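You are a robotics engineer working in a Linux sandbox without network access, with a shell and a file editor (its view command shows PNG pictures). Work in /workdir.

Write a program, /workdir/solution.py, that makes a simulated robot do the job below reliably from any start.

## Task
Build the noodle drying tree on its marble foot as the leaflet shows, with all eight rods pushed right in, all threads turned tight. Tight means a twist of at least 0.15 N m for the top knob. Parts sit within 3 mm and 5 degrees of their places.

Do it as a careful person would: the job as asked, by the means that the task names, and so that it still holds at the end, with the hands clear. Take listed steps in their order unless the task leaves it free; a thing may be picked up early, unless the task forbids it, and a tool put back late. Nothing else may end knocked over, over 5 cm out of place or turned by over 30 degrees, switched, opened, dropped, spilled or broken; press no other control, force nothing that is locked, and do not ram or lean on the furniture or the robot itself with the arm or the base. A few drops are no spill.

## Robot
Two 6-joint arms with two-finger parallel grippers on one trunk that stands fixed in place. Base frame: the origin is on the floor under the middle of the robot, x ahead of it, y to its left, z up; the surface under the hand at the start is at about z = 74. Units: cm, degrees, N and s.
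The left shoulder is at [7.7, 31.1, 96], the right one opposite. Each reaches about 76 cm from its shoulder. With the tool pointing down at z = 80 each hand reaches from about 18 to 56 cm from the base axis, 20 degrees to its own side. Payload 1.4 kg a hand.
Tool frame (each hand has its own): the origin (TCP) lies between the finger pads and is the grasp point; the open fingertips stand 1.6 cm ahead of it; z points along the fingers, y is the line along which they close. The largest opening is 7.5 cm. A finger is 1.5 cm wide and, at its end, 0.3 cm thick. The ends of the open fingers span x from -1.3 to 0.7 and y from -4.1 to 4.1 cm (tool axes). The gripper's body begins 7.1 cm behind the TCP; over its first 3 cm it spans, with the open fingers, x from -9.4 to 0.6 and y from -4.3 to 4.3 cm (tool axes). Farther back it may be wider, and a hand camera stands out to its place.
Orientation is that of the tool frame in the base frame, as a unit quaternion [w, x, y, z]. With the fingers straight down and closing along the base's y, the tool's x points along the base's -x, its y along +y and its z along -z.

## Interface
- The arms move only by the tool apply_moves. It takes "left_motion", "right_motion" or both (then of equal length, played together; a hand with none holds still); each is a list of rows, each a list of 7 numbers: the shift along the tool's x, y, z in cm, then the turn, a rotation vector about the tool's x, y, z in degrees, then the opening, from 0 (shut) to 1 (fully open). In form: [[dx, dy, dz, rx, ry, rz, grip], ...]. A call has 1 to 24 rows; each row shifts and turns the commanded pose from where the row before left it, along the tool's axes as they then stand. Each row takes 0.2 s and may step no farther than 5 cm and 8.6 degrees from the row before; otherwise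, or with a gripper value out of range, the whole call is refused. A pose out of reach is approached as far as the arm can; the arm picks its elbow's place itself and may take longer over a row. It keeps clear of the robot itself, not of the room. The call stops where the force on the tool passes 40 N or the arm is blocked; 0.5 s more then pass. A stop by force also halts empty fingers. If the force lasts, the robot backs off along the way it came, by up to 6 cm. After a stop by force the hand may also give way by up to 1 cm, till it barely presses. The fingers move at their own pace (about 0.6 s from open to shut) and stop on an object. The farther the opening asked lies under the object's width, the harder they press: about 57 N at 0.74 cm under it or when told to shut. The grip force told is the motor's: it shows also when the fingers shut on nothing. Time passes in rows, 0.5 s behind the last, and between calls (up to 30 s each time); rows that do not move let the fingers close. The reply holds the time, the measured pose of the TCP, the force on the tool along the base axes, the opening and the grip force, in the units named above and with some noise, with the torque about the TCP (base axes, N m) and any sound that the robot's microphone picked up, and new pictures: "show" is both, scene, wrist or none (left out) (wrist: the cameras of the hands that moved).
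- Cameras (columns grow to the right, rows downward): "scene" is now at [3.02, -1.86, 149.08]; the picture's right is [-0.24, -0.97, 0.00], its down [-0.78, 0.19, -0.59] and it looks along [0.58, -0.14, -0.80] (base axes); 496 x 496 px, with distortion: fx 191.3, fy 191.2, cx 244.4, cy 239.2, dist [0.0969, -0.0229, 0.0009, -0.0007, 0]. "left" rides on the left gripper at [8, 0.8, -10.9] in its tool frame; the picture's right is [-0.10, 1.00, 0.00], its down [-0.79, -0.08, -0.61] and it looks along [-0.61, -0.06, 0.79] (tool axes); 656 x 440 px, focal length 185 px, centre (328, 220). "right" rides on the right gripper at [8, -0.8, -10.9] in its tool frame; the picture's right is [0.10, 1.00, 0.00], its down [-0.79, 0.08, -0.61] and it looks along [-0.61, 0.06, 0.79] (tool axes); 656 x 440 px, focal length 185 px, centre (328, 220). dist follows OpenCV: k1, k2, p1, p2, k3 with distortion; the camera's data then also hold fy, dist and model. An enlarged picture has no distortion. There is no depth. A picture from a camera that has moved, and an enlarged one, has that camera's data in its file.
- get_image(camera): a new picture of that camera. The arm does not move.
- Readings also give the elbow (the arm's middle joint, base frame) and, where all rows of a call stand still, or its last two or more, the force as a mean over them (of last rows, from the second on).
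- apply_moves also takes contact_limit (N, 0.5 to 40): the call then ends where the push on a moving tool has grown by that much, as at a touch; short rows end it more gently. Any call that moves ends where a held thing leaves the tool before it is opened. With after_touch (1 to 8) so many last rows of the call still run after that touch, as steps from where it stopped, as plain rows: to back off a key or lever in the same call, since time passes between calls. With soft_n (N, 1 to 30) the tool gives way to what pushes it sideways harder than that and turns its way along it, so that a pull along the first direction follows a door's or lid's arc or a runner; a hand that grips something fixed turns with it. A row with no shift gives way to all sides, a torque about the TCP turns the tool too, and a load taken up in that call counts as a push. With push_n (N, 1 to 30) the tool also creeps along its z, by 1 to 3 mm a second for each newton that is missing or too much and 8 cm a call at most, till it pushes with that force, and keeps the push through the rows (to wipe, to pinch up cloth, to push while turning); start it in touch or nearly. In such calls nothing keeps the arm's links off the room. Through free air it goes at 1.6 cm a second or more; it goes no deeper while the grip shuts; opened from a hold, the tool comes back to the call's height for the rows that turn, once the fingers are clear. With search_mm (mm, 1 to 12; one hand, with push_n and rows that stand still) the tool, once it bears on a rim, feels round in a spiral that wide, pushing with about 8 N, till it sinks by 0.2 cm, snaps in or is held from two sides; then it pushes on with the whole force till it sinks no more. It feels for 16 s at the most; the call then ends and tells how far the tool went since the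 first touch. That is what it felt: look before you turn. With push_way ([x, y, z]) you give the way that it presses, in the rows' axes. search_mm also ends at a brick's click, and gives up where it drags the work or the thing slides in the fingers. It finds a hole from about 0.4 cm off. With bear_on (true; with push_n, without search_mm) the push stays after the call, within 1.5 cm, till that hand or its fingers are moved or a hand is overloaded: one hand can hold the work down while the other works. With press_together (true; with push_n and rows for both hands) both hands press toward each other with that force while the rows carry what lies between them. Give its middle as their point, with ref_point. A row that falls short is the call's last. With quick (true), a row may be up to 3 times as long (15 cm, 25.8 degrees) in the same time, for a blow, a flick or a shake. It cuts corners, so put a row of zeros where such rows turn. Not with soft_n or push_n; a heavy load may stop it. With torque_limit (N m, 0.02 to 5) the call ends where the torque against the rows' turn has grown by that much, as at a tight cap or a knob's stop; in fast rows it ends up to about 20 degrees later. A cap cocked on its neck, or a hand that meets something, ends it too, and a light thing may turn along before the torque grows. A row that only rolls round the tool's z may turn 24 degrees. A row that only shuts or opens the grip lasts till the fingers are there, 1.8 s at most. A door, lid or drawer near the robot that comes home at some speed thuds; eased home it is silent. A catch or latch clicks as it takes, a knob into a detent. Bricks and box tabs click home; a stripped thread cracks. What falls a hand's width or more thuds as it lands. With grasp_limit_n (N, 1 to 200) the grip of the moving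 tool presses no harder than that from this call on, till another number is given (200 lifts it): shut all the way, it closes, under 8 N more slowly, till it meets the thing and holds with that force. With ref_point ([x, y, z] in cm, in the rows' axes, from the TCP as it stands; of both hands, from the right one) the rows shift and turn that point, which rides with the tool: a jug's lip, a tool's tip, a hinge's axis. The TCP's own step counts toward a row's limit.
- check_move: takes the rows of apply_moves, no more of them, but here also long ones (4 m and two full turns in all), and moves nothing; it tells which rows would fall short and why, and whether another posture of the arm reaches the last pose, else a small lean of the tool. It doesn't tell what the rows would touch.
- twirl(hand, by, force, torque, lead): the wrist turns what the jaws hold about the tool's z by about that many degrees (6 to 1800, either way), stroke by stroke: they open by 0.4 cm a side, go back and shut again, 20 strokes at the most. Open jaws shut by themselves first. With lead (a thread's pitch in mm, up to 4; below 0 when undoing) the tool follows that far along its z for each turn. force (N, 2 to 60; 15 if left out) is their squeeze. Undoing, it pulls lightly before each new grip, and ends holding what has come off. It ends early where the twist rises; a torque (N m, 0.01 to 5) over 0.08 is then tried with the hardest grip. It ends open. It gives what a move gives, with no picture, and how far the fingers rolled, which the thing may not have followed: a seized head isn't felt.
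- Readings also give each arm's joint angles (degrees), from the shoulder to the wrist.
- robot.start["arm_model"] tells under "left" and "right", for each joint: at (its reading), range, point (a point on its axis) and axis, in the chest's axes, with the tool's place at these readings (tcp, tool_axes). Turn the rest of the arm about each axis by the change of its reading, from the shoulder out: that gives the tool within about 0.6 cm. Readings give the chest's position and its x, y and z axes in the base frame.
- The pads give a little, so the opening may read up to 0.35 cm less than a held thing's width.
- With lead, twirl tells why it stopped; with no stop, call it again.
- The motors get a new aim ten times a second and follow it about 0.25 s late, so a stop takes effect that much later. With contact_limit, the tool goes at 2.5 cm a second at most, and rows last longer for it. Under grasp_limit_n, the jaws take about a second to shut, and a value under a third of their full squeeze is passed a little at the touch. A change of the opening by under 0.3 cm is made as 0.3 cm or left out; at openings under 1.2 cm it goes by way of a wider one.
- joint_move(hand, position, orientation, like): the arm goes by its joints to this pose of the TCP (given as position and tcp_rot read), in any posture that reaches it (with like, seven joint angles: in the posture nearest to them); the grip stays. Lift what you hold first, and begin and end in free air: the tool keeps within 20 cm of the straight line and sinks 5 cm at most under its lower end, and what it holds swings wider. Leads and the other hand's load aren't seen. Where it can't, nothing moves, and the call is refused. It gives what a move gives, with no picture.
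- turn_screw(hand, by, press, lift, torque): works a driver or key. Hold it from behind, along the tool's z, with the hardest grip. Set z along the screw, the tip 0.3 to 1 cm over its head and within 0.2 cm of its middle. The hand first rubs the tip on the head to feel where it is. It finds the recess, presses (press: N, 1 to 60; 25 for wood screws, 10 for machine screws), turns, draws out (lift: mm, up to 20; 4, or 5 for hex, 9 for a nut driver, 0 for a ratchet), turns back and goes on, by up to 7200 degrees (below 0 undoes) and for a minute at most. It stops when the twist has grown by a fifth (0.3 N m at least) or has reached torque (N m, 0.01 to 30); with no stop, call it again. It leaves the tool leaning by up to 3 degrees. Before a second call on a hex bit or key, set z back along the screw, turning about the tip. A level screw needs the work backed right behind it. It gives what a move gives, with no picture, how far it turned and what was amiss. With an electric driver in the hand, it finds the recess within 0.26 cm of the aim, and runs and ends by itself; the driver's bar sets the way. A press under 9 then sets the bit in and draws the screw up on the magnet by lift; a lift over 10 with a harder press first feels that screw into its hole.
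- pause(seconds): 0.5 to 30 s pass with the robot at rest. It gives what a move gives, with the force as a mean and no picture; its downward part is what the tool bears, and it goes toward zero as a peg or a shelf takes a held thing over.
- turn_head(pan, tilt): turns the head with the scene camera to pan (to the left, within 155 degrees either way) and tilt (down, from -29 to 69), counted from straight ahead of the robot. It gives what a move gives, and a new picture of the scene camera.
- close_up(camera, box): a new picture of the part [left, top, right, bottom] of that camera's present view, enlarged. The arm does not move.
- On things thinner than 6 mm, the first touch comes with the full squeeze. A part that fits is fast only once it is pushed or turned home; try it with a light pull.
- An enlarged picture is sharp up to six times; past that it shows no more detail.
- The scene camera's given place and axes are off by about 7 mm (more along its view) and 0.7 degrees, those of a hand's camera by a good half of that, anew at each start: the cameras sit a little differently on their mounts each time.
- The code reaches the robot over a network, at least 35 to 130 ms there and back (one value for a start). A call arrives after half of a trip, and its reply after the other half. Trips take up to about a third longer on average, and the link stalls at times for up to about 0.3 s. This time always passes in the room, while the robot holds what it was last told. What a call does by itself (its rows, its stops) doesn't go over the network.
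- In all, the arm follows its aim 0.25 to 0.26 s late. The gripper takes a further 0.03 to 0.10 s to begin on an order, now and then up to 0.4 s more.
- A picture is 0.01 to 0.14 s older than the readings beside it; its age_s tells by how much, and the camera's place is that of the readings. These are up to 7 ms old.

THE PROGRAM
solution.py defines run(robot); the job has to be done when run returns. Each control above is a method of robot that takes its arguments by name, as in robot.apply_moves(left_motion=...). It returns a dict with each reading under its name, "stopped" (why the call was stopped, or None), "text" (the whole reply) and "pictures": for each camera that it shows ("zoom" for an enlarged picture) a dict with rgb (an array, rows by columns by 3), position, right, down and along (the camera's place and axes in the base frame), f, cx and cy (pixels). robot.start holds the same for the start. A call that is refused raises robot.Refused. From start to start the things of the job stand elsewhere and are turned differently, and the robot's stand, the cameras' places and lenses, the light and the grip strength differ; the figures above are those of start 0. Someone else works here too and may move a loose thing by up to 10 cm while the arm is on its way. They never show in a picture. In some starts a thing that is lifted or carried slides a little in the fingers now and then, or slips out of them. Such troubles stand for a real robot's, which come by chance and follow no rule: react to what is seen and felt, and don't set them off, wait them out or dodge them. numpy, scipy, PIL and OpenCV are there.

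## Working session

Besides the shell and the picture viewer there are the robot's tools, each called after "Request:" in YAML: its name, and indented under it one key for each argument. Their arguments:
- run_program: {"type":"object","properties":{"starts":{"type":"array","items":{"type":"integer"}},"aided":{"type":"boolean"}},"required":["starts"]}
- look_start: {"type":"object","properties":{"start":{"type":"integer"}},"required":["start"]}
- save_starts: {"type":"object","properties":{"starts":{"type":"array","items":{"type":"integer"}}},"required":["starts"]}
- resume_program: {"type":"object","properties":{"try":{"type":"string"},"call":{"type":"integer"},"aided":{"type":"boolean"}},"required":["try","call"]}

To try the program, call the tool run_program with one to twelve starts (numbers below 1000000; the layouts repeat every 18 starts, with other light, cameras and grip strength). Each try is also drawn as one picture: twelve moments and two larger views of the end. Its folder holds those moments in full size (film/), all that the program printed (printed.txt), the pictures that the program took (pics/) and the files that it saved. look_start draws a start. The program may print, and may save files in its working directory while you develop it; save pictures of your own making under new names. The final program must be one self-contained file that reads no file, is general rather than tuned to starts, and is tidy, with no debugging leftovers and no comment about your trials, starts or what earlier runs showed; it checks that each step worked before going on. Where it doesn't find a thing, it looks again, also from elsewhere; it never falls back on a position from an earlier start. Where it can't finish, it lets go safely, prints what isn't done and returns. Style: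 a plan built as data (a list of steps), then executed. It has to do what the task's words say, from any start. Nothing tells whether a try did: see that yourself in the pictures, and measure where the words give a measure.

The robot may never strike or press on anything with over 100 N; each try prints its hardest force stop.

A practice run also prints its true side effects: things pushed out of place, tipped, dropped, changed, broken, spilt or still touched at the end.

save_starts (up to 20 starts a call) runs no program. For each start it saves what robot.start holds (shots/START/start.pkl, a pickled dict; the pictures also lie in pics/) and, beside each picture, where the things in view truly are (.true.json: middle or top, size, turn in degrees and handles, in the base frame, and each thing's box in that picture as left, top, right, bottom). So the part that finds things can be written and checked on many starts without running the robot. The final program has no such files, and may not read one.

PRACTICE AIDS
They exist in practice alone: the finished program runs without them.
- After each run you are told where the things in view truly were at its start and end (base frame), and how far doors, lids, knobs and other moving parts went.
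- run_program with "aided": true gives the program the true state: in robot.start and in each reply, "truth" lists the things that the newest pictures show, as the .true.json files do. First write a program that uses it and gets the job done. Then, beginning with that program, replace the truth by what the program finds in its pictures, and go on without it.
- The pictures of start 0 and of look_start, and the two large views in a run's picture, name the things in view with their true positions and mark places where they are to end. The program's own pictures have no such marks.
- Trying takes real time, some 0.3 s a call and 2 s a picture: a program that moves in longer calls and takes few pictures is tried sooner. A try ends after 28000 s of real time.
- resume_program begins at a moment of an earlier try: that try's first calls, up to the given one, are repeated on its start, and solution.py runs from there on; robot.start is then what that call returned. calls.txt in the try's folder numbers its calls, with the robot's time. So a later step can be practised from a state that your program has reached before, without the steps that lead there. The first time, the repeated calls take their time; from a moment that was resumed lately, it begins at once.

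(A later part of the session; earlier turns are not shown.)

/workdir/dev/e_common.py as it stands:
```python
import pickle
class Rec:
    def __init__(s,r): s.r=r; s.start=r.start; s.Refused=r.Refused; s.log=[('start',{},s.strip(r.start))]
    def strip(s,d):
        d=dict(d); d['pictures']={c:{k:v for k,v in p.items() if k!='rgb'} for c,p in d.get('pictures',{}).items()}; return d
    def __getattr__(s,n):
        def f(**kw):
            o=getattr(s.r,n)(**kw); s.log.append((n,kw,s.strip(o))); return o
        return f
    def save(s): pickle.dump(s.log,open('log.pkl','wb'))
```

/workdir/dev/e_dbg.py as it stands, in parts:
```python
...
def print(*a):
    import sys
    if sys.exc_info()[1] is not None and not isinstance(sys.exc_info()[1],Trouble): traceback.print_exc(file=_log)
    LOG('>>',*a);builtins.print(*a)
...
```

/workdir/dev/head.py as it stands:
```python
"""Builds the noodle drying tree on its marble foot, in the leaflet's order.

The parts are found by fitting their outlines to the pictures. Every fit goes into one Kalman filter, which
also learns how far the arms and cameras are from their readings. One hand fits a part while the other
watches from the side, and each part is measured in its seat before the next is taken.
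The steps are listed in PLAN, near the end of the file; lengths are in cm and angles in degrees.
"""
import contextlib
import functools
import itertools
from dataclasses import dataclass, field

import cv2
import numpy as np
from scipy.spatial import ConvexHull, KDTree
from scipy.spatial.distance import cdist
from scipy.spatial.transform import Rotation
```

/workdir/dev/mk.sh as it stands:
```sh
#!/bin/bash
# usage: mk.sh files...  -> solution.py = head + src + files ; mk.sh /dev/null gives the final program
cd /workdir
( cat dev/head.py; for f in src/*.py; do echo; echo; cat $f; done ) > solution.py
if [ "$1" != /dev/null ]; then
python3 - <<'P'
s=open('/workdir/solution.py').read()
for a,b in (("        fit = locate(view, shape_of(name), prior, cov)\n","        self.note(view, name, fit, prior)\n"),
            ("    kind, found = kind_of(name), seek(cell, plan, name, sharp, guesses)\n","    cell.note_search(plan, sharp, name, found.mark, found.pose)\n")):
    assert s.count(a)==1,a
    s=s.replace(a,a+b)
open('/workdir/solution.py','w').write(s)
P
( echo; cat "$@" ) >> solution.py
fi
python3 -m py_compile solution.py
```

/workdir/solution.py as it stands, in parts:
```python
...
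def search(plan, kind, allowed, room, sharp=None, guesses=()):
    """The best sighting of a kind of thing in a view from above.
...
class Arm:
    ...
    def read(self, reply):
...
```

```bash
cd /workdir; ls runs | sed 's/_start.*//' | uniq -c | tail -12; ls runs/062_start312 | grep -v fit_ | tr '\n' ' '; grep -n "checkpoint rod" runs/062_start314/dbg.txt; awk '/checkpoint rod/{n++} n==5' runs/062_start314/dbg.txt | cut -c1-220
```

```text
      1 052
      1 053
      1 054
      1 055
      1 056
     12 057
     12 058
      1 059
      1 060
      1 061
     12 062
     12 063
calls.txt ck_114.pkl ck_144.pkl ck_176.pkl ck_206.pkl ck_390.pkl ck_422.pkl ck_455.pkl ck_485.pkl ck_50.pkl ck_516.pkl ck_589.pkl ck_616.pkl ck_648.pkl ck_678.pkl ck_707.pkl ck_80.pkl dbg.txt film film.png log.pkl pics printed.txt shots.pkl solution.py 324:== checkpoint rod [0] call 381
348:== checkpoint rod [1] call 411
372:== checkpoint rod [3] call 442
396:== checkpoint rod [2] call 473
471:== checkpoint rod [3] call 532
494:== checkpoint rod [2] call 560
517:== checkpoint rod [0] call 588
540:== checkpoint rod [1] call 616
== checkpoint rod [3] call 532
TAKE c532 cpu198 rod 1 right cost 2.69 [-1.1   0.    4.41] skew 0 lean 118
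  fit245 c534 right rod 1 sup 0.79 n 185 d [-0.3  -0.01  0.43 -1.16 -0.29 -0.8 ]
  fit246 c536 right rod 1 sup 0.78 n 186 d [-0.04  0.01  0.06 -0.03 -0.08 -0.1 ]
c540 t960 cpu199 taken right p [33.09 17.59 82.32] F [ 0.5  0.3 -0.8] gap 0.85 [ 0.21  0.    0.08 -0.14  0.42  0.08]
  fit247 c543 right red hub sup 0.84 n 90 d [-0.16  0.18 -0.03 -0.24  0.01 -1.43]
  fit248 c543 right rod 1 sup 0.73 n 110 d [ 0.66 -0.01 -0.05  0.68  0.97  3.12]
  fit249 c546 left  red hub sup 0.75 n 138 d [-0.05 -0.06 -0.08 -0.41  0.31 -0.4 ]
  fit250 c546 left  rod 1 sup 0.85 n 115 d [-0.33 -0.05  0.04 -0.64 -0.52 -4.25]
  fit251 c548 right red hub sup 0.82 n 117 d [-0.1  -0.3   0.02  0.15  0.3   0.2 ]
  fit252 c548 right rod 1 sup 0.83 n 9 d [-0.02 -0.    0.01 -0.05 -0.06  0.05]
  fit253 c549 left  red hub sup 0.72 n 171 d [ 0.08  0.01  0.06 -0.1   0.4  -0.1 ]
  fit254 c549 left  rod 1 sup 0.85 n 60 d [-0.01  0.02  0.05 -0.08 -0.24 -0.15]
c549 t979 cpu203 lined right p [53.99 -8.33 97.54] F [-2.3 -0.3  0.5] gap 0.85 [ 0.09 -0.03  2.08 -0.38 -0.06  0.16] doubt [0.07 0.03 0.02 0.31 0.23 0.36]
c552 t985 cpu204  push 0.5 n12 right p [52.   -7.11 97.61] F [ 1.1 -1.  -0.6] gap 0.85 [-0.01  0.04 -0.28  0.1   0.33  0.22]
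c553 t986 cpu204  push 1.0 n4 right p [51.6  -6.74 97.72] F [ 0.3 -0.5 -0.4] gap 0.85 [ 0.02  0.15 -0.82 -0.18  0.77  0.13]
c554 t988 cpu204  push 1.0 n4 right p [51.25 -6.57 97.8 ] F [-1.3 -1.3  0.1] gap 0.85 [-0.02  0.19 -1.2  -0.29  0.41  0.17]
c555 t989 cpu204  push 2.5 n4 right p [51.03 -6.47 97.83] F [ 2.5 -1.4  0.8] gap 0.85 [-0.03  0.22 -1.43 -0.23  0.08  0.35]
  fit255 c559 right red hub sup 0.85 n 125 d [-0.   -0.11  0.05  0.09 -0.17  0.29]
  fit256 c559 right rod 1 sup 0.80 n 98 d [ 0.06 -0.04  0.09  1.71  2.62 -0.66]
  fit257 c560 left  red hub sup 0.73 n 157 d [ 0.08 -0.05 -0.01 -0.02  0.23 -0.26]
  fit258 c560 left  rod 1 sup 0.84 n 115 d [ 0.09 -0.05  0.02  0.19  0.69  0.45]
c560 t993 cpu204 CHECK rod 1 right p [ 50.44 -10.1   98.64] F [ 0.1  0.9 -1.2] gap 2.65 [-0.01  0.06  0.16  3.12  0.77 -0.23] doubt [0.07 0.06 0.02]
```

```bash
cd /workdir; cat src/j_hold.py src/k_skills.py
```

```text
# ---------------------------------------------------------------- ways to hold a part

@dataclass(frozen=True)
class Holding:
    """How a kind of part may be held: lean from its axis, height on it, depth short of the TCP."""
    width: float
    leans: tuple
    heights: tuple
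    depths: tuple
    turns: int = 4
    length: float = 0.0    # given where either end may be up
    skews: tuple = (0,)    # degrees by which the fingers may be askew of its faces as they shut
    ends: tuple = ()       # further heights, good enough only for moving it about

    @functools.cache
    def twins(self, flips=True):
        """The moves that leave the part looking the same."""
        twins = [turn(Z, 360 * k / self.turns) for k in range(self.turns)]
        if self.length and flips:
            twins += [S @ shift(z=self.length) @ turn(Y, 180) for S in twins]
        return twins


UPRIGHT_LEANS = (35, 25, 15, 45, 55, 65, 80, 95, 110, 125, 0, -15, -30, -45, -60, -75, -90, -110)
LONG_LEANS = (65, 58, 75, 85, 95, 105, 120, -60, -80, -100, -120)
SKEWS = (0, -7, 7, -13, 13, -19, 19, -25, 25)
HUB_HOLDING = Holding(6.0, (35, 25, 15, 45, 55, 70, 90, 0, -15, -30), (1.7,), (0.2, 0.6, 1.0), length=HUB_HEIGHT)
HOLDING = {
    'stick': Holding(1.0, LONG_LEANS, (8, 7, 9.5, 11), (0.7, 1.0, 1.3), skews=SKEWS, ends=(1.4, 3, 5, 12.8)),
    'post': Holding(2.4, LONG_LEANS, (9, 8, 10.5, 12, 13.5), (0.7, 1.0, 1.3), skews=SKEWS, ends=(4, 6)),
    'dark hub': HUB_HOLDING, 'red hub': HUB_HOLDING,
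    'spacer': Holding(2.6, UPRIGHT_LEANS[:-2], (2.0,), (0.2, 0.6, 1.0), length=SPACER_HEIGHT),
    'knob': Holding(3.25, UPRIGHT_LEANS, (2.1,), (0.0, 0.4, 0.8), turns=24),
    'rod': Holding(1.0, (75, 60, 90, 105, 118, 130, -75, -60, -95), (7.5, 6, 9.5, 5), (0.7, 1.25),
                   turns=24, length=ROD_LENGTH, ends=(1.2, 3)),
}
HOVER, RETREAT, RAKING = 5.0, 3.5, 5.0
SHUT_TIPS = grid((-0.75, 0.5), (-0.3, 0.3), [1.6])


def above(T, distance):
    """A tool pose drawn away from the table, halfway between straight up and straight back."""
    return pose(distance * unit(Z - T[:3, 2])) @ T


def drawn_back(T, seat):
    """A tool pose drawn back from a part in its seat, but never toward what bears the part."""
    way, axis = -T[:3, 2], seat[:3, 2]
    return pose(RETREAT * unit(way - min(0, way @ axis) * axis)) @ T


def gap_for(name):
    return min(OPEN, HOLDING[kind_of(name)].width + 1.6)


@functools.cache
def grasps_of(kind, anyhow):
    """Tool poses in a part's frame, each with a cost; the first of each list is liked best.

    With anyhow, those are given too that are good enough only for moving the part about.
    """
    holding, grasps = HOLDING[kind], []
    palm = gripper_shape(OPEN).solids[-2:] + CAMERA_SOLIDS
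    proper = list(itertools.product(holding.leans, holding.heights, holding.depths))
    makeshift = itertools.product(range(-150, 151, 15), holding.heights + holding.ends, (*holding.depths[-1:], 1.45))
    for lean, height, depth in dict.fromkeys([*proper, *makeshift] if anyhow else proper):
        cost = min(abs(lean - holding.leans[0]) / 60, 0.9) + abs(height - holding.heights[0]) / 8
        cost += (lean, height, depth) not in proper
        grasp = shift(z=height) @ aimed((0, 0, 0), 0, lean) @ shift(z=-depth)
        if min(solid.distance(apply(inv(grasp), part_points(kind))).min() for solid in palm) > 0.3:
            grasps.append((cost + abs(depth - holding.depths[0]) / 2, grasp))
    return grasps


class Reach:
    """What the ways of handling one part cost one arm, with the other arm out of the way."""

    def __init__(self, cell, arm, name, moved=None):
        self.arm, self.name, self.holding = arm, name, HOLDING[kind_of(name)]
        self.body = Body(arm.hand, gap_for(name), at_work=True)
        self.webbed = Body(arm.hand, gap_for(name), at_work=True, webbed=True)
        self.room = cell.room(moved={name: None, **(moved or {})})
        self.eye = mount(arm.hand)[:3, 3]
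        self.tried = [grasp for hand, grasp in cell.tried.get(name, ()) if hand == arm.hand]

    def cheapest(self, body, choices, limit=np.inf):
        """Of (cost, tool poses to pass through, label) choices, the one that costs least, as (cost, label)."""
        priced = []
        for cost, poses, label in choices:
            spare = self.arm.spare(poses[0])
            spare = min([spare, *map(self.arm.spare, poses[1:])]) if spare > 2 else spare
            if spare > 2:
                priced.append((cost + 2.5 * np.exp(-(spare - 2) / 7), poses, label))
        best = (limit, None)
        for cost, poses, label in sorted(priced, key=lambda c: c[0]):
            if cost < best[0]:
                postures = np.array([joints_for(self.arm.hand, T) for T in poses])
                clearance = body.clearances([*postures, *(postures[1:] + postures[:-1]) / 2], self.room).min()
                cost += 2.5 * np.exp(-(clearance - 0.5) / 0.7) if clearance > 0.5 else np.inf
                best = (cost, label) if cost < best[0] else best
        return best if best[1] is not None else (np.inf, None)

    def allows(self, T):
        return self.cheapest(self.webbed, [(0.0, [T], True)])[1]

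    def taking(self, place, grasp, limit=np.inf):
        """The best twin and skew for taking the part at a place, or setting it down there, with a grasp."""
        ways = itertools.product(self.holding.twins(), self.holding.skews)
        poses = [(place @ S @ turn(Z, skew) @ grasp, S, skew) for S, skew in ways]
        choices = [(self.awkwardness(T, abs(skew)), [T, above(T, HOVER)], (S, skew))
                   for T, S, skew in poses if T[2, 2] < 0.1 and abs(T[2, 1]) < 0.75]
        return self.cheapest(self.webbed, choices, limit)

    def awkwardness(self, T, skew):
        """The fingers are to shut on a level line, square to the part, and in view of the hand's camera."""
        slant = abs(T[2, 1])
        return 2 * slant + 8 * max(0, slant - 0.45) + skew / 20 + max(0, skew - 13) / 4 + 3 * self.is_blind(T)

    def is_blind(self, T):
        """Whether the robot's plate comes between the hand's camera and the grasp point on the way to T."""
        eye = apply(T, self.eye) + 2 * Z
        return eye[0] < PLATE.solids[0].high[0] and PLATE.solids[0].hides(T[None, :3, 3] - Z, eye, 0.5)[0]

    def fitting(self, seat, stroke, grasp):
        """The best twin for fitting the part so held into its seat, and for drawing the hand back."""
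        lift = pose((stroke + 2.5) * seat[:3, 2])
        poses = [(seat @ S @ grasp, S) for S in self.holding.twins(flips=False)]
        return self.cheapest(self.body, [(0.0, [lift @ T, T, drawn_back(T, seat)], S) for T, S in poses])

    def raking(self, place):
        """The best tool pose and way for drawing a far rod nearer with the shut fingers set down behind it."""
        middle, way = apply(place, SHAPES['rod'].middle), unit(np.cross(place[:3, 2], Z))
        inward = (arm_base(self.arm.hand) - middle) * (1, 1, 0)
        way *= np.sign(way @ inward)
        path = np.vstack([apply(place, part_points('rod')) + k * way for k in range(1, int(RAKING) + 2)])
        if angle(way, inward) > 70 or KDTree(self.room.points).query(path)[0].min() < 1.2:
            return np.inf, None
        choices = []
        for lean, tilt, roll in itertools.product(range(15, 56, 10), range(-45, 46, 15), (90, -90)):
            behind = 0.8 + 0.5 / np.tan(np.radians(41 - lean / 2))
            T = frame(middle - behind * way, Z, -way) @ turn(Y, -lean) @ turn(X, tilt) @ aimed(0 * Z, roll=roll)
            T = T @ pose(-SHUT_TIPS.mean(axis=0))
            T = shift(z=TABLE - 0.1 - apply(T, SHUT_TIPS)[:, 2].min()) @ T
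            poses = [shift(z=HOVER) @ T, shift(z=0.4) @ T, pose(RAKING * way + 0.4 * Z) @ T]
            choices.append(((lean + abs(tilt) + angle(way, inward)) / 40, poses, (self.arm, T, way)))
        return self.cheapest(Body(self.arm.hand, 0, at_work=True), choices)

    def grasps(self, price, anyhow=False):
        """The grasps for which a price is finite, with that added to their cost."""
        priced = [(cost + price(grasp)[0], grasp) for cost, grasp in grasps_of(kind_of(self.name), anyhow)]
        return sorted((g for g in priced if np.isfinite(g[0])), key=lambda g: g[0])

    def choose(self, place, grasps):
        """Of some priced grasps, the one that best suits a place as well; those tried before cost more."""
        best = Choice(np.inf)
        for cost, grasp in grasps:
            cost += 0.8 * sum(angle(grasp[:3, 2], old[:3, 2]) < 8 for old in self.tried)
            taking, way = self.taking(place, grasp, best.cost - cost) if cost < best.cost else (np.inf, None)
            if way:
                best = Choice(cost + taking, self.arm, self.name, place @ way[0], way[1], grasp)
        return best


@dataclass(order=True)
class Choice:
    """An arm, the pose of a part on the table, and the skew and grasp with which it is held there."""
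    cost: float
    arm: Arm = field(default=None, compare=False)
    name: str = field(default=None, compare=False)
    place: np.ndarray = field(default=None, compare=False)
    skew: float = field(default=0.0, compare=False)
    grasp: np.ndarray = field(default=None, compare=False)


class Errand:
    """The grasps with which a kind of part can go into a seat, supposing that some things have moved."""

    def __init__(self, cell, name, seat, stroke, moved=None):
        self.cell, self.moved = cell, moved
        reaches = [Reach(cell, arm, name, moved) for arm in cell.arms.values()]
        self.grasps = {reach.arm: reach.grasps(functools.partial(reach.fitting, seat, stroke)) for reach in reaches}

    def choose(self, name, place):
        return min(Reach(self.cell, arm, name, self.moved).choose(place, grasps) for arm, grasps in self.grasps.items())

    def price(self, name):
        return lambda place: self.choose(name, place).cost


def resting_turns(kind):
    """The ways in which a kind of part may be set down."""
    upright = [] if kind in ('stick', 'post', 'rod') else [0] if kind == 'knob' else [0, 30, 60]
    lying = [] if 'hub' in kind else range(0, 180 if HOLDING[kind].length else 360, 30)
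    tilt = 81.5 if kind == 'knob' else 90
    return [rot(Z * way) for way in upright] + [rot(Z * way) @ rot(Y * tilt) for way in lying]


def free_places(cell, name, near):
    """Poses in which a part may be set down, well clear of all else; its rests and those near a point come first."""
    kind, room = kind_of(name), cell.room(moved={name: None})
    shape, things, kept = SHAPES[kind], KDTree(room.points[:, :2]), []
    board, rests = RESTS.get(kind, (None, ()))
    if rests and cell.knows(board):
        others = KDTree(cell.room(moved={name: None, board: None}).points)
        places = sorted((cell.belief[board] @ rest for rest in rests), key=lambda T: norm(T[:3, 3] - near))
        yield from (T for T in places if others.query(apply(T, part_points(kind)))[0].min() > 1.6)

    def is_free(T):
        points = apply(T, part_points(kind))
        for top, halves in room.slabs:
            beside = (np.abs(apply(inv(top), points)[:, :2]) - halves).max(axis=1)
            if beside.min() < 1.5 and (beside.max() > -1.5 or min(halves) < 9):
                return False
        return cell.table.distance(points).max() < -6.5 and things.query(points[:, :2])[0].min() > 3.5

    for spot_at in sorted(grid(np.arange(24, 57, 2.0), np.arange(-50, 51, 2.0), [TABLE]), key=lambda p: norm(p - near)):
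        if all(norm(spot_at - other) > 6 for other in kept):
            places = list(filter(is_free, (pose(spot_at, R) @ pose(-shape.middle) for R in resting_turns(kind))))
            kept += [spot_at] * bool(places)
            yield from (shift(z=-room.drop(apply(T, shape.corners()))) @ T for T in places)
# ---------------------------------------------------------------- taking parts and setting them down

def rename_axes(belief, name, T):
    """Describe a symmetric part by T, another of its equal frames."""
    slot, before = belief.slots[name], belief.values[name]
    belief.values[name] = before @ inv(belief[name]) @ T
    change = np.eye(len(belief.cov))
    change[slot, slot] = lever(belief.values[name][:3, 3] - before[:3, 3])
    belief.cov = change @ belief.cov @ change.T


def close_on(arm, name, squeeze=200):
    """Shut the fingers, and make sure that they hold the part."""
    arm.set_gap(0, grasp_limit_n=squeeze)
    width = HOLDING[kind_of(name)].width
    if not width - 0.5 < arm.gap < width + 0.25:
        arm.set_gap(gap_for(name))
        arm.glide(arm.tool @ shift(z=-RETREAT))
        text = f'the fingers missed the {name}'
        raise Trouble(text) if arm.belief.parents[name] else Lost(name, text)


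def grip_part(arm, name):
    """Shut the fingers on a part; the pads centre it and square it to themselves."""
    close_on(arm, name)
    belief, arm.held = arm.belief, name
    belief.attach(name, arm.hand)
    belief.loosen(name, doubt((0.08, 0.3, 0.08), (3, 1, 3), arm.tool))
    grip = arm.grip
    along_part = -grip[:3, 3] @ grip[:3, 2]
    axis = grip[:3, 2] * (1, 0, 1)
    side = grip[:3, 0] if HOLDING[kind_of(name)].turns > 4 else np.cross(Y, axis) * np.sign(grip[1, 1])
    squared = frame(apply(grip, (0, 0, along_part)) * (1, 0, 1), axis, side) @ shift(z=-along_part)
    carry = lever(arm.tool[:3, 3] - belief[name][:3, 3])
    information = carry.T @ firmness((np.inf, 0.02, np.inf), (0.3, np.inf, 0.3), arm.tool) @ carry
    belief.relate(name, arm.hand, arm.tool @ squared, information)


def take(cell, choice):
    """Pick a part up in the chosen way."""
    belief, arm, name, grasp = cell.belief, choice.arm, choice.name, turn(Z, choice.skew) @ choice.grasp
    cell.tried.setdefault(name, []).append((arm.hand, grasp))
    rename_axes(belief, name, choice.place)
    rest(cell.other(arm))
    arm.opening = gap_for(name) / OPEN
    for go, height in ((arm.travel, HOVER), (arm.glide, 2.0)):
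        go(above(belief[name] @ grasp, height))
        if not cell.look(arm.camera, name, least=0.5) and cell.in_sight(arm.camera, name, 0.4):
            belief.loosen(name, lying_doubt(kind_of(name), belief[name], 0.7, 0.2, 1.5, 4))
            if not cell.look(arm.camera, name, least=0.6):
                raise Lost(name, f'the {name} is not where it was')
        change = offset(belief[name] @ grasp, choice.place @ grasp)
        if norm(change[:3]) > 1 or norm(change[3:]) > 6:
            if not Reach(cell, arm, name).allows(belief[name] @ grasp):
                raise Trouble(f'the {name} lies otherwise than it seemed')
    arm.settle(above(belief[name] @ grasp, 2.0), within=0.15)
    arm.glide(belief[name] @ grasp, step=1.0)
    arm.settle(belief[name] @ grasp, within=0.4, tries=1)
    grip_part(arm, name)
    belief.loosen(name, doubt(0, (0, 0, 0.6 * choice.skew), belief[name]))
    arm.glide(above(arm.tool, HOVER))


def set_down(cell, choice):
    """Put the held part on the table in the chosen way."""
    arm, place = choice.arm, choice.place @ turn(Z, choice.skew)
    rest(cell.other(arm))
    arm.travel(above(place @ inv(arm.grip), HOVER))
    arm.glide(shift(z=0.6) @ place @ inv(arm.grip))
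    arm.glide(shift(z=-0.15) @ place @ inv(arm.grip), step=0.15)
    name = arm.release(None)
    arm.set_gap(gap_for(name))
    arm.glide(above(arm.tool, HOVER))
    cell.unsure.add(name)


def put_away(cell, arm):
    """Set the held part down where that is easy; the longer the search, the less is asked."""
    reach, best = Reach(cell, arm, arm.held), Choice(np.inf)
    for k, place in enumerate(free_places(cell, arm.held, arm.tool[:3, 3])):
        best = min(best, reach.choose(place, [(0, inv(arm.grip))]))
        if best.cost < k / 20:
            break
    if best.arm is None:
        raise Trouble(f'there is no place to set the {arm.held} down')
    set_down(cell, best)


def relay(cell, name, price):
    """Move a part to a free place for which a price is low; tell whether there was a way to."""
    reaches = [Reach(cell, arm, name) for arm in cell.arms.values()]
    here, best = cell.belief[name], (np.inf, None)
    grasps = [reach.grasps(functools.partial(reach.taking, here), anyhow=True)[:60] for reach in reaches]
    for k, place in enumerate(free_places(cell, name, here[:3, 3]) if any(grasps) else ()):
        first = min(reach.choose(place, some) for reach, some in zip(reaches, grasps))
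        if first.cost < best[0]:
            best = min(best, (first.cost + price(place), first), key=lambda b: b[0])
        if best[0] < 3 + k / 20:
            break
    if first := best[1]:
        take(cell, Reach(cell, first.arm, name).choose(here, [(0, first.grasp)]))
        set_down(cell, first)
    return bool(first)


def rake(cell, name):
    """Draw a rod that lies too far out for a sure grip nearer; tell whether there was a way to."""
    belief, place = cell.belief, cell.belief[name]
    best = min((Reach(cell, arm, name).raking(place) for arm in cell.arms.values()), key=lambda b: b[0])[1]
    if best:
        arm, T, way = best
        cell.tried.setdefault(name, []).append((arm.hand, inv(place) @ T))
        rest(cell.other(arm))
        arm.set_gap(0)
        arm.travel(shift(z=HOVER) @ T)
        cell.look(arm.camera, name)
        T = pose(apply(belief[name], SHAPES['rod'].middle) - apply(place, SHAPES['rod'].middle)) @ T
        arm.settle(shift(z=1.5) @ T, within=0.25)
        arm.glide(T, step=0.5)
        arm.glide(pose(RAKING * way) @ T, step=0.4)
        cell.enter(name, pose(0.6 * RAKING * way) @ belief[name], lying_doubt('rod', place, 1.0, 0.1, 1, 8))
        cell.unsure.add(name)
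        arm.glide(shift(z=HOVER) @ arm.tool)
        arm.set_gap(gap_for(name))
    return bool(best)


def lay_anew(cell, name, errand):
    """Move a part so that it suits an errand, or comes nearer to that; tell whether there was a way to."""
    distance = min(norm((last_place(cell, name) - arm_base(hand))[:2]) for hand in SIDE)
    return kind_of(name) == 'rod' and distance > 58 and rake(cell, name) or relay(cell, name, errand.price(name))


def rearrange(cell, name, errand):
    """Lay a part so that it suits an errand; if it is hemmed in, move the nearest other part away first."""
    own = KDTree(apply(cell.belief[name], part_points(kind_of(name))))

    def distance(other, place):
        return own.query(apply(place, part_points(kind_of(other))))[0].min()

    if lay_anew(cell, name, errand):
        return
    others = [other for other in PARTS + RODS if other != name and cell.knows(other) and not cell.belief.parents[other]]
    for gap, other in sorted((distance(other, cell.belief[other]), other) for other in others):
        if gap < 10:
            find(cell, other)
            if relay(cell, other, lambda place: 0 if distance(other, place) > 12 else np.inf):
                return
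    raise Missing(f'the {name} lies where it cannot be taken')


def loose_parts(cell, kind):
    """The parts of a kind that may be taken next, made sure of."""
    names = [name for name in PARTS + RODS if kind_of(name) == kind and not cell.belief.parents.get(name)]
    for name in names:
        if cell.knows(name) and name in cell.unsure and inspect(cell, name):
            return [name]
    if not any(map(cell.knows, names)):
        find(cell, names[0])
    return list(filter(cell.knows, names))


def way_to_take(cell, kind, seat, stroke, moved=None):
    """Choose a part and a grasp that will serve to fit it, laying things out anew where there is none.

    A part that has strayed is seen to first, before the growing tree bars the way to it.
    """
    for arm in cell.arms.values():
        if arm.held:
            put_away(cell, arm)
    for _ in range(10):
        names = loose_parts(cell, kind)
        errand = Errand(cell, names[0], seat(), stroke, moved)
        usable = {name: choice for name in names if (choice := errand.choose(name, cell.belief[name])).arm}
        strayed = [name for name in names if 0 < len(cell.tried.get(name, ())) < 8]
        if not usable:
            rearrange(cell, names[0], errand)
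        elif not any(lay_anew(cell, name, errand) for name in strayed if name not in usable):
            return min(usable.values(), key=lambda choice: (
                choice.name not in strayed, choice.cost - 0.02 * norm(choice.place[:3, 3] - arm_base('right'))))
    raise Missing(f'the {kind} could not be taken so that it fits')
```

```bash
cd /workdir; cat > dev/lineups.py <<'P'
import re,glob,sys,numpy as np
rows=[]
for f in sorted(glob.glob('runs/0[456]*_start*/dbg.txt')):
    L=open(f).read().split('\n')
    i=0
    for k,l in enumerate(L):
        if ' taken ' in l or ' lined ' in l and 0: i=k
        if ' lined ' in l:
            blk=[x for x in L[i:k] if re.match(r'\s+fit\d+',x)]
            i=k
            rods=[x for x in blk if ' rod ' in x]
            if not rods: continue
            low=[x for x in rods if float(re.search(r'sup (\S+)',x)[1])<0.6 and int(re.search(r' n (\d+)',x)[1])>=12]
            d=[float(v) for v in re.search(r'doubt \[(.*)\]',l)[1].split()]
            rows.append((f,l,blk,low,d))
print(len(rows),'rod line-ups;',sum(bool(r[3]) for r in rows),'with weak fits')
for f,l,blk,low,d in rows:
    if low and f>'runs/05':
        print(f); print('\n'.join(x[:130] for x in blk)); print(l[:200])
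P
python3 dev/lineups.py | tail -120; dev/mk.sh dev/e_common.py dev/e_dbg.py; md5sum solution.py
```

```text
692 rod line-ups; 19 with weak fits
runs/057_start100/dbg.txt
  fit164 c400 left  dark hub sup 0.92 n 121 d [-0.06 -0.04  0.03 -0.27 -0.21 -3.13]
  fit165 c400 left  rod 7 sup 0.91 n 114 d [ 0.3   0.51 -0.13 -1.89  0.34 -2.38]
  fit166 c403 right dark hub sup 0.00 n 0 d [0. 0. 0. 0. 0. 0.]
  fit167 c403 right rod 7 sup 0.00 n 0 d [0. 0. 0. 0. 0. 0.]
  fit168 c407 left  dark hub sup 0.93 n 170 d [-0.12 -0.01  0.09 -0.11  0.06 -0.15]
  fit169 c407 left  rod 7 sup 0.43 n 47 d [ 0.05 -0.01 -0.05 -0.17  0.05 -0.22]
  fit170 c408 right dark hub sup 0.00 n 0 d [0. 0. 0. 0. 0. 0.]
  fit171 c408 right rod 7 sup 0.00 n 0 d [0. 0. 0. 0. 0. 0.]
c408 t733 cpu193 lined left p [ 26.61 -18.6   91.86] F [ 0.4 -0.8  0.6] gap 0.87 [ 0.05  0.1   2.69 -0.09  0.01  0.09] doubt [0.11 0.03 0.08 0.4  0.38 0.54]
runs/062_start317/dbg.txt
  fit166 c409 right dark hub sup 0.91 n 55 d [-0.15  0.03  0.05 -0.    0.18 -1.27]
  fit167 c409 right rod 8 sup 0.76 n 124 d [ 0.07 -0.08  0.07  0.59  0.83  2.75]
  fit168 c413 left  dark hub sup 0.80 n 147 d [ 0.09  0.   -0.23 -0.32  0.44 -0.03]
  fit169 c413 left  rod 8 sup 0.57 n 149 d [-0.22 -0.01 -0.01 -0.11 -0.25  0.74]
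  fit170 c415 right dark hub sup 0.69 n 77 d [-0.12 -0.11  0.04  0.05 -0.06 -0.09]
  fit171 c415 right rod 8 sup 0.77 n 51 d [ 0.01  0.    0.02  0.02 -0.05  0.01]
  fit172 c416 left  dark hub sup 0.83 n 174 d [-0.01 -0.08  0.02 -0.08  0.11  0.02]
  fit173 c416 left  rod 8 sup 0.93 n 63 d [ 0.03  0.09 -0.03  0.03 -0.02  0.11]
c416 t771 cpu168 lined right p [ 56.41 -16.19  91.42] F [ 0.7 -0.6 -0.1] gap 0.87 [ 0.03 -0.11  2.73 -0.13  0.41  0.03] doubt [0.03 0.03 0.02 0.33 0.25 0.5 ]
b6e3588ba60e64749483ea9c0770ff8e  solution.py
```

Request:
run_program:
  starts: [332]

```text
start 332: the program ran to its end; ended at 1260 s after 724 calls; force stops 0; side effects: none; picture: runs/064_start332/film.png
truly, at the start (base frame, cm): marble foot middle [48.2, -3.2, 75.6], turned -78.0 degrees; noodle post middle [54.8, -37.8, 76.2], turned -99.0 degrees; dark hub middle [33.4, -24.6, 76.3], turned 96.0 degrees; hub spacer middle [29.3, -33.9, 75.3], turned 4.0 degrees; red hub middle [30.3, -41.5, 76.1], turned -51.0 degrees; drying rod middle [32.2, 21.1, 76.3], turned 13.0 degrees; drying rod middle [35.5, 21.9, 76.3], turned 13.0 degrees; drying rod middle [38.8, 22.6, 76.3], turned 13.0 degrees; drying rod middle [42.1, 23.4, 76.3], turned 13.0 degrees; drying rod middle [45.4, 24.2, 76.3], turned 13.0 degrees; drying rod middle [48.7, 25.0, 76.3], turned 13.0 degrees; drying rod middle [52.0, 25.8, 76.3], turned 13.0 degrees; drying rod middle [55.4, 26.5, 76.3], turned 13.0 degrees; lifting stick middle [49.5, -35.9, 76.3], turned -134.0 degrees; top knob middle [47.7, -48.9, 76.7], turned 152.0 degrees; post board middle [44.8, -36.8, 74.9], turned -97.0 degrees
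truly, at the end (base frame, cm): marble foot middle [48.2, -3.2, 75.6], turned -78.0 degrees; noodle post middle [48.1, -3.2, 87.3], turned 12.0 degrees; dark hub middle [48.2, -3.2, 91.3], turned 101.0 degrees; hub spacer middle [48.2, -3.2, 94.3], turned 12.0 degrees; red hub middle [48.2, -3.2, 97.3], turned -33.0 degrees; drying rod middle [46.8, 4.5, 91.0], turned 9.0 degrees; drying rod middle [43.6, -10.0, 96.9], turned -33.0 degrees; drying rod middle [40.5, -4.8, 91.0], turned 14.0 degrees; drying rod middle [54.9, -7.7, 96.9], turned -125.0 degrees; drying rod middle [55.8, -1.8, 91.0], turned -82.0 degrees; drying rod middle [49.8, -10.9, 91.0], turned 14.0 degrees; drying rod middle [41.3, 1.3, 96.9], turned -120.0 degrees; drying rod middle [52.6, 3.7, 96.9], turned -34.0 degrees; lifting stick middle [44.3, -9.2, 82.0], turned 12.0 degrees; top knob middle [48.1, -3.2, 100.3], turned -98.0 degrees; post board middle [44.8, -36.8, 74.9], turned -97.0 degrees
Done: stand the lifting stick in the foot.
Done: stand the post in the foot.
Done: slide the dark hub onto the post.
Done: slide the spacer onto the post.
Done: slide the red hub onto the post.
Done: screw the knob on tight.
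Done: push four rods into the dark hub.
Done: look the lower rods over while they are easy to reach.
Done: push four rods into the red hub.
Done: make sure that all eight rods are right in and straight.
```

```bash
cd /workdir; cp dev/final_b.py solution.py; awk '/checkpoint rod/{n++} n==5' runs/064_start332/dbg.txt | cut -c1-220; for n in 597 602 605 606 612 613 626 627 673 676 677 682 683; do echo $n $(cat runs/063_start332/pics/${n}_zoom.json); done; cat src/g_arm.py
```

```text
== checkpoint rod [3] call 552
TAKE c552 cpu193 rod 4 left cost 3.05 [-0.96  0.    4.2 ] skew 0 lean 130
  fit246 c556 left  rod 4 sup 0.85 n 187 d [ 0.13  0.11 -0.13 -0.69 -0.34 -0.88]
  fit247 c558 left  rod 4 sup 0.81 n 192 d [-0.03 -0.04  0.12  0.21 -0.06 -0.36]
c561 t989 cpu194 taken left p [40.51 27.76 81.59] F [ 0.7 -0.9  0.1] gap 0.85 [-0.08  0.   -0.09 -0.1   0.03  0.1 ]
  fit248 c563 left  red hub sup 0.80 n 105 d [-0.11 -0.03 -0.15 -0.22  0.28 -0.51]
  fit249 c563 left  rod 4 sup 0.85 n 35 d [ 0.18  0.38  0.1  -1.59 -2.67 10.1 ]
  fit250 c566 right red hub sup 0.82 n 146 d [-0.02 -0.01 -0.    0.07  0.2   0.29]
  fit251 c566 right rod 4 sup 0.22 n 134 d [-0.22 -0.26 -0.12 -0.13 -0.2   1.04]
  fit252 c567 right red hub sup 0.83 n 146 d [-0.01 -0.01  0.    0.03  0.09  0.1 ]
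  fit253 c567 right rod 4 sup 0.91 n 142 d [ -0.13  -0.21  -0.06   1.34   2.42 -11.  ]
  fit254 c571 left  red hub sup 0.79 n 146 d [ 0.04  0.1   0.02 -0.33  0.03 -0.09]
  fit255 c571 left  rod 4 sup 0.00 n 0 d [0. 0. 0. 0. 0. 0.]
  fit256 c572 right red hub sup 0.87 n 216 d [ 0.   -0.01  0.01 -0.03  0.05 -0.03]
  fit257 c572 right rod 4 sup 0.94 n 49 d [-0.01  0.   -0.04 -0.   -0.07  0.03]
c572 t1004 cpu197 lined left p [55.11 -6.82 97.31] F [0.9 0.  0.1] gap 0.85 [ 0.08  0.08  2.3  -0.26 -0.16  0.11] doubt [0.03 0.04 0.03 0.34 0.27 0.35]
c574 t1009 cpu197  push 0.5 n12 left p [53.42 -5.6  97.63] F [ 3.5 -3.8  0.8] gap 0.85 [-0.02 -0.06  0.23  1.23 -1.46  0.84]
c575 t1012 cpu197  push 0.8 n13 left p [52.9  -5.55 97.6 ] F [ 0.2 -0.4 -0.5] gap 0.85 [ 0.12 -0.16 -0.24  0.44 -0.05 -0.33]
c576 t1013 cpu197  push 1.0 n4 left p [52.47 -5.15 97.53] F [ 1.9 -1.4  0.3] gap 0.85 [ 0.01 -0.09 -0.83  0.1   0.3  -0.35]
c577 t1015 cpu197  push 1.0 n4 left p [52.13 -4.94 97.63] F [ 1.8 -0.5  0.2] gap 0.85 [ 0.01 -0.12 -1.23  1.05  0.02 -0.02]
c578 t1016 cpu197  push 2.5 n4 left p [51.87 -4.75 97.72] F [ 4.5 -2.1  1. ] gap 0.85 [-0.   -0.13 -1.55  1.73 -0.23  0.41]
  fit258 c582 left  red hub sup 0.74 n 145 d [ 0.05 -0.02 -0.11 -0.    0.14 -0.57]
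  fit259 c582 left  rod 4 sup 0.89 n 81 d [ 0.78 -0.58 -0.01  1.63  2.49  0.22]
  fit260 c583 right red hub sup 0.86 n 137 d [ 0.04 -0.05  0.01  0.07 -0.    0.45]
  fit261 c583 right rod 4 sup 0.93 n 135 d [-0.32  0.34  0.02 -0.08 -0.19  0.54]
c583 t1019 cpu198 CHECK rod 4 left p [54.77 -2.39 98.61] F [-2.8  0.9  0.1] gap 2.65 [-0.04 -0.03  0.09 -2.6  -0.16  0.07] doubt [0.04 0.05 0.03]
597 {"position": [39.16, 39.53, 82.42], "right": [0.9857, 0.1515, 0.074], "down": [-0.0331, -0.2564, 0.966], "along": [0.1653, -0.9546, -0.2477], "f": 675.5, "cx": 346.2, "cy": 362.1, "age_s": 0.027}
602 {"position": [47.75, 1.05, 98.02], "right": [0.237, 0.2377, -0.942], "down": [0.6546, 0.6774, 0.3357], "along": [0.7179, -0.6962, 0.0049], "f": 319.8, "cx": 333.2, "cy": 289.9, "age_s": 0.022}
605 {"position": [42.23, -22.88, 109.56], "right": [-0.9034, 0.4034, -0.146], "down": [-0.053, 0.2327, 0.9711], "along": [0.4256, 0.885, -0.1888], "f": 642.1, "cx": 525.5, "cy": 450.4, "age_s": 0.039}
606 {"position": [42.23, -22.88, 109.56], "right": [-0.9034, 0.4032, -0.146], "down": [-0.0532, 0.2326, 0.9711], "along": [0.4255, 0.8851, -0.1886], "f": 646.7, "cx": 526.9, "cy": 453.8, "age_s": 0.035}
612 {"position": [45.91, 1.88, 98.86], "right": [0.2617, 0.2149, -0.941], "down": [0.6373, 0.6937, 0.3356], "along": [0.7249, -0.6874, 0.0445], "f": 547.3, "cx": 263.0, "cy": 375.0, "age_s": 0.042}
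613 {"position": [42.24, -22.87, 109.57], "right": [-0.9035, 0.403, -0.1464], "down": [-0.0537, 0.2324, 0.9711], "along": [0.4253, 0.8852, -0.1883], "f": 1102.0, "cx": 328.0, "cy": 719.5, "age_s": 0.026}
626 {"position": [44.86, 6.47, 94.86], "right": [0.1626, 0.2978, -0.9407], "down": [0.6488, 0.686, 0.3293], "along": [0.7434, -0.6638, -0.0816], "f": 503.4, "cx": 500.5, "cy": 331.4, "age_s": 0.014}
627 {"position": [42.26, -22.83, 109.59], "right": [-0.9036, 0.4023, -0.1474], "down": [-0.0551, 0.2321, 0.9711], "along": [0.4248, 0.8856, -0.1875], "f": 683.1, "cx": 486.5, "cy": 546.2, "age_s": 0.032}
673 {"position": [47.38, 1.04, 97.5], "right": [0.2315, 0.2306, -0.9451], "down": [0.6629, 0.6736, 0.3268], "along": [0.7119, -0.7022, 0.0031], "f": 338.4, "cx": 338.0, "cy": 277.5, "age_s": 0.041}
676 {"position": [51.49, -28.78, 102.48], "right": [-0.877, 0.4473, -0.1751], "down": [-0.1943, 0.003, 0.981], "along": [0.4393, 0.8944, 0.0843], "f": 598.9, "cx": 193.9, "cy": 481.8, "age_s": 0.023}
677 {"position": [51.48, -28.76, 102.5], "right": [-0.8771, 0.4471, -0.1752], "down": [-0.1947, 0.0025, 0.9809], "along": [0.439, 0.8945, 0.0848], "f": 601.9, "cx": 194.9, "cy": 484.7, "age_s": 0.036}
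682 {"position": [45.66, 1.99, 97.48], "right": [0.2336, 0.2301, -0.9447], "down": [0.6548, 0.6811, 0.3278], "along": [0.7188, -0.6951, 0.0085], "f": 565.5, "cx": 350.9, "cy": 335.9, "age_s": 0.02}
683 {"position": [51.48, -28.75, 102.51], "right": [-0.8772, 0.4469, -0.1754], "down": [-0.195, 0.0024, 0.9808], "along": [0.4388, 0.8946, 0.085], "f": 1102.0, "cx": -293.4, "cy": 636.2, "age_s": 0.035}
# ---------------------------------------------------------------- moving an arm

BASE_PLAY = 0.1
CATCH_UP = 1.0    # degrees by which a joint's error can change in the time of a row
STIFFNESS = np.array([80, 80, 80, 10, 10, 10.0])
FRICTION = np.array([0.07, 0.33, 0.14, 0.15, 0.17, 0.27])


class Trouble(Exception):
    """A step did not work out."""


class Missing(Trouble):
    """A thing is nowhere to be found, or cannot be reached."""


class Lost(Trouble):
    """A part is not where it was believed to be."""

    def __init__(self, name, text):
        super().__init__(text)
        self.name = name


class Slipped(Lost):
    """A part has left the fingers."""


class Arm:
    """One arm, moved by true tool poses; it makes up for its joints' friction and give."""

    def __init__(self, cell, hand):
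        self.cell, self.hand, self.belief = cell, hand, cell.belief
        self.camera = hand + ' camera'
        self.opening, self.play, self.held = 1.0, 0.0, None
        self.drift, self.bias = np.zeros(6), np.zeros(6)
        self.motors = self.command = None

    def read(self, reply):
        w, *xyz = reply[self.hand + '_tcp_rot']
        self.reading = pose(reply[self.hand + '_position'], Rotation.from_quat([*xyz, w]).as_matrix())
        self.gap = reply[self.hand + '_finger_gap']
        self.force, self.torque = (np.array(reply[self.hand + key]) for key in ('_wrist_force', '_ft_torque'))
        motors = joints_for(self.hand, self.reading)
        if self.command is None:
            self.command = self.reading
        else:
            self.play = float(np.clip(self.play - (motors - self.motors)[0], -BASE_PLAY, BASE_PLAY))
        self.motors = motors
        self.belief.moved(self.hand, motors + np.eye(6)[0] * self.play)

    @property
    def tool(self):
        return self.belief[self.hand]

    @property
    def joints(self):
        return joints_for(self.hand, self.tool)

    @property
    def grip(self):
        """Where the held thing is in the tool frame."""
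        return self.belief.values[self.held]

    def body(self):
        load = (kind_of(self.held), self.grip) if self.held else None
        return Body(self.hand, max(self.gap, self.opening * OPEN), load)

    def spare(self, T):
        """Degrees that the joints and their readings have to spare with the tool truly at T."""
        joints = joints_for(self.hand, T)
        if slack(joints) < 0:
            return slack(joints)
        motors = self.belief.rough_motors(self.hand, T, joints)
        return min(slack(joints), slack(motors), (2 * motors[2] - joints[2] - 22) / 2)

    def give(self, T, load, point):
        """How far the joints give way when the tool exerts a force and a torque at a point."""
        rates = jacobian(self.hand, joints_for(self.hand, T), apply(T, point))
        return np.degrees(rates.T @ np.r_[load, 0, 0, 0][:6] / STIFFNESS)

    def commands(self, poses, load=(0, 0, 0), point=(0, 0, 0)):
        """The commands under which the tool goes through these poses while it exerts a load."""
        commands, belief, last = [], self.belief, self.belief.motors[self.hand]
        for T in poses:
            q = belief.motors_for(self.hand, T)
            self.drift = np.clip(self.drift + (q - last) / 0.12, -1, 1)
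            lead = self.bias + (FRICTION + np.eye(6)[0] * BASE_PLAY) * self.drift + self.give(T, load, point)
            change = np.abs(belief.joint_errors(self.hand, q) - belief.joint_errors(self.hand, last)).max()
            commands.extend(links(self.hand, np.linspace(last, q, 2 + int(change / CATCH_UP))[1:] + lead)[-1])
            last = q
        return commands

    def rows(self, commands, step=3.5, degrees=8.0):
        """Rows that lead the command through these poses, on straight lines between them."""
        rows = []
        for goal in commands:
            d = offset(goal, self.command)
            count = int(max(norm(d[:3]) / step, norm(d[3:]) / degrees)) + 1
            for mark in [nudged(self.command, d * (k + 1) / count) for k in range(count)]:
                change = inv(self.command) @ mark
                row = np.round([*change[:3, 3], *rotvec(change)], 2)    # as the robot rounds it
                self.command = self.command @ pose(row[:3], rot(row[3:]))
                rows.append([*map(float, row), self.opening])
        return rows

    def drive(self, commands, step=3.5, degrees=8.0, **options):
        """Send the command through some poses; tell whether it got to the last."""
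        rows = self.rows(commands, step, degrees)
        for k in range(0, len(rows), 24):
            reply = self.cell.call('apply_moves', **{self.hand + '_motion': rows[k:k + 24]}, **options)
            if cut_short := bool(reply['stopped'] or 'out of reach' in reply['text']):
                self.stay(reply)
                break
        if self.held and not self.grips(self.held):
            name = self.release(None)
            raise Slipped(name, f'the {name} slipped out of the fingers')
        return not cut_short

    def stay(self, reply):
        """After a call that was cut short, make the pose that it ended at the commanded one."""
        self.command, self.bias = self.reading, np.zeros(6)
        keys = {'position': '_position', 'orientation': '_tcp_rot', 'like': '_joint angles'}
        here = {argument: list(reply[self.hand + key]) for argument, key in keys.items()}
        with contextlib.suppress(self.cell.robot.Refused):
            self.cell.call('joint_move', hand=self.hand, **here)

    def grips(self, name):
        return self.gap > HOLDING[kind_of(name)].width - 0.6

    def release(self, parent):
        """Note that the held part now goes with something else."""
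        name, self.held = self.held, None
        self.belief.attach(name, parent)
        return name

    def move(self, *poses, load=(0, 0, 0), point=(0, 0, 0), **options):
        return self.drive(self.commands(poses, load, point), **options)

    def glide(self, T, step=1.5, **options):
        """Go to T on a straight line."""
        start, d = self.tool, offset(T, self.tool)
        count = int(max(norm(d[:3]) / step, norm(d[3:]) / 6)) + 1
        return self.move(*(nudged(start, d * (k + 1) / count) for k in range(count)), **options)

    def learn(self, T):
        """In free air, what a move to T fell short by is added to the next ones."""
        short = self.belief.motors_for(self.hand, T) - self.belief.motors[self.hand]
        self.bias = np.clip(self.bias + 0.4 * short, -2, 2)

    def settle(self, T, point=(0, 0, 0), within=0.1, tries=4):
        """In free air, bring a point of the tool to where T puts it."""
        for _ in range(tries):
            d = offset(T @ pose(point), self.tool @ pose(point))
            if norm(d[:3]) < within and norm(d[3:]) < 0.4 + 3 * within:
                break
            self.glide(T)
            self.learn(T)

    def set_gap(self, gap, **options):
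        self.opening = float(np.clip(gap / OPEN, 0, 1))
        return self.drive([self.command], **options)

    def way_to(self, T):
        """Tool poses on a way to T that keeps clear of everything known; where it is tight, they lie closer."""
        start, goal, body, room = self.joints, joints_for(self.hand, T), self.body(), self.cell.room(self)
        errors = np.array([start - self.motors, goal - self.belief.motors_for(self.hand, T)])
        way = route(body, start, goal, room, errors)
        if way is None:
            raise Trouble(f'no free way for the {self.hand} arm')
        poses = [self.tool]
        for a, b in zip(way, way[1:]):
            postures = joint_steps(a, b, 1.0)
            fine, paces = links(self.hand, postures)[-1], np.maximum(body.clearances(postures, room, 2.2) / 2.2, 0.3)
            for this, following, pace in zip(fine, [*fine[1:], None], paces):
                d = offset(following, poses[-1]) if following is not None else np.full(6, np.inf)
                if norm(d[:3]) > 3.3 * pace or norm(d[3:]) > 7.5 * pace:
                    poses.append(this)
        return poses[1:]

    def travel(self, T):
        for _ in range(3):
            self.move(*self.way_to(T), step=4.5, degrees=8.5)
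            if norm(offset(T, self.tool)[:3]) < 2.5 and norm(offset(T, self.tool)[3:]) < 8:
                return self.learn(T)
        raise Trouble(f'the {self.hand} arm was held up')
```

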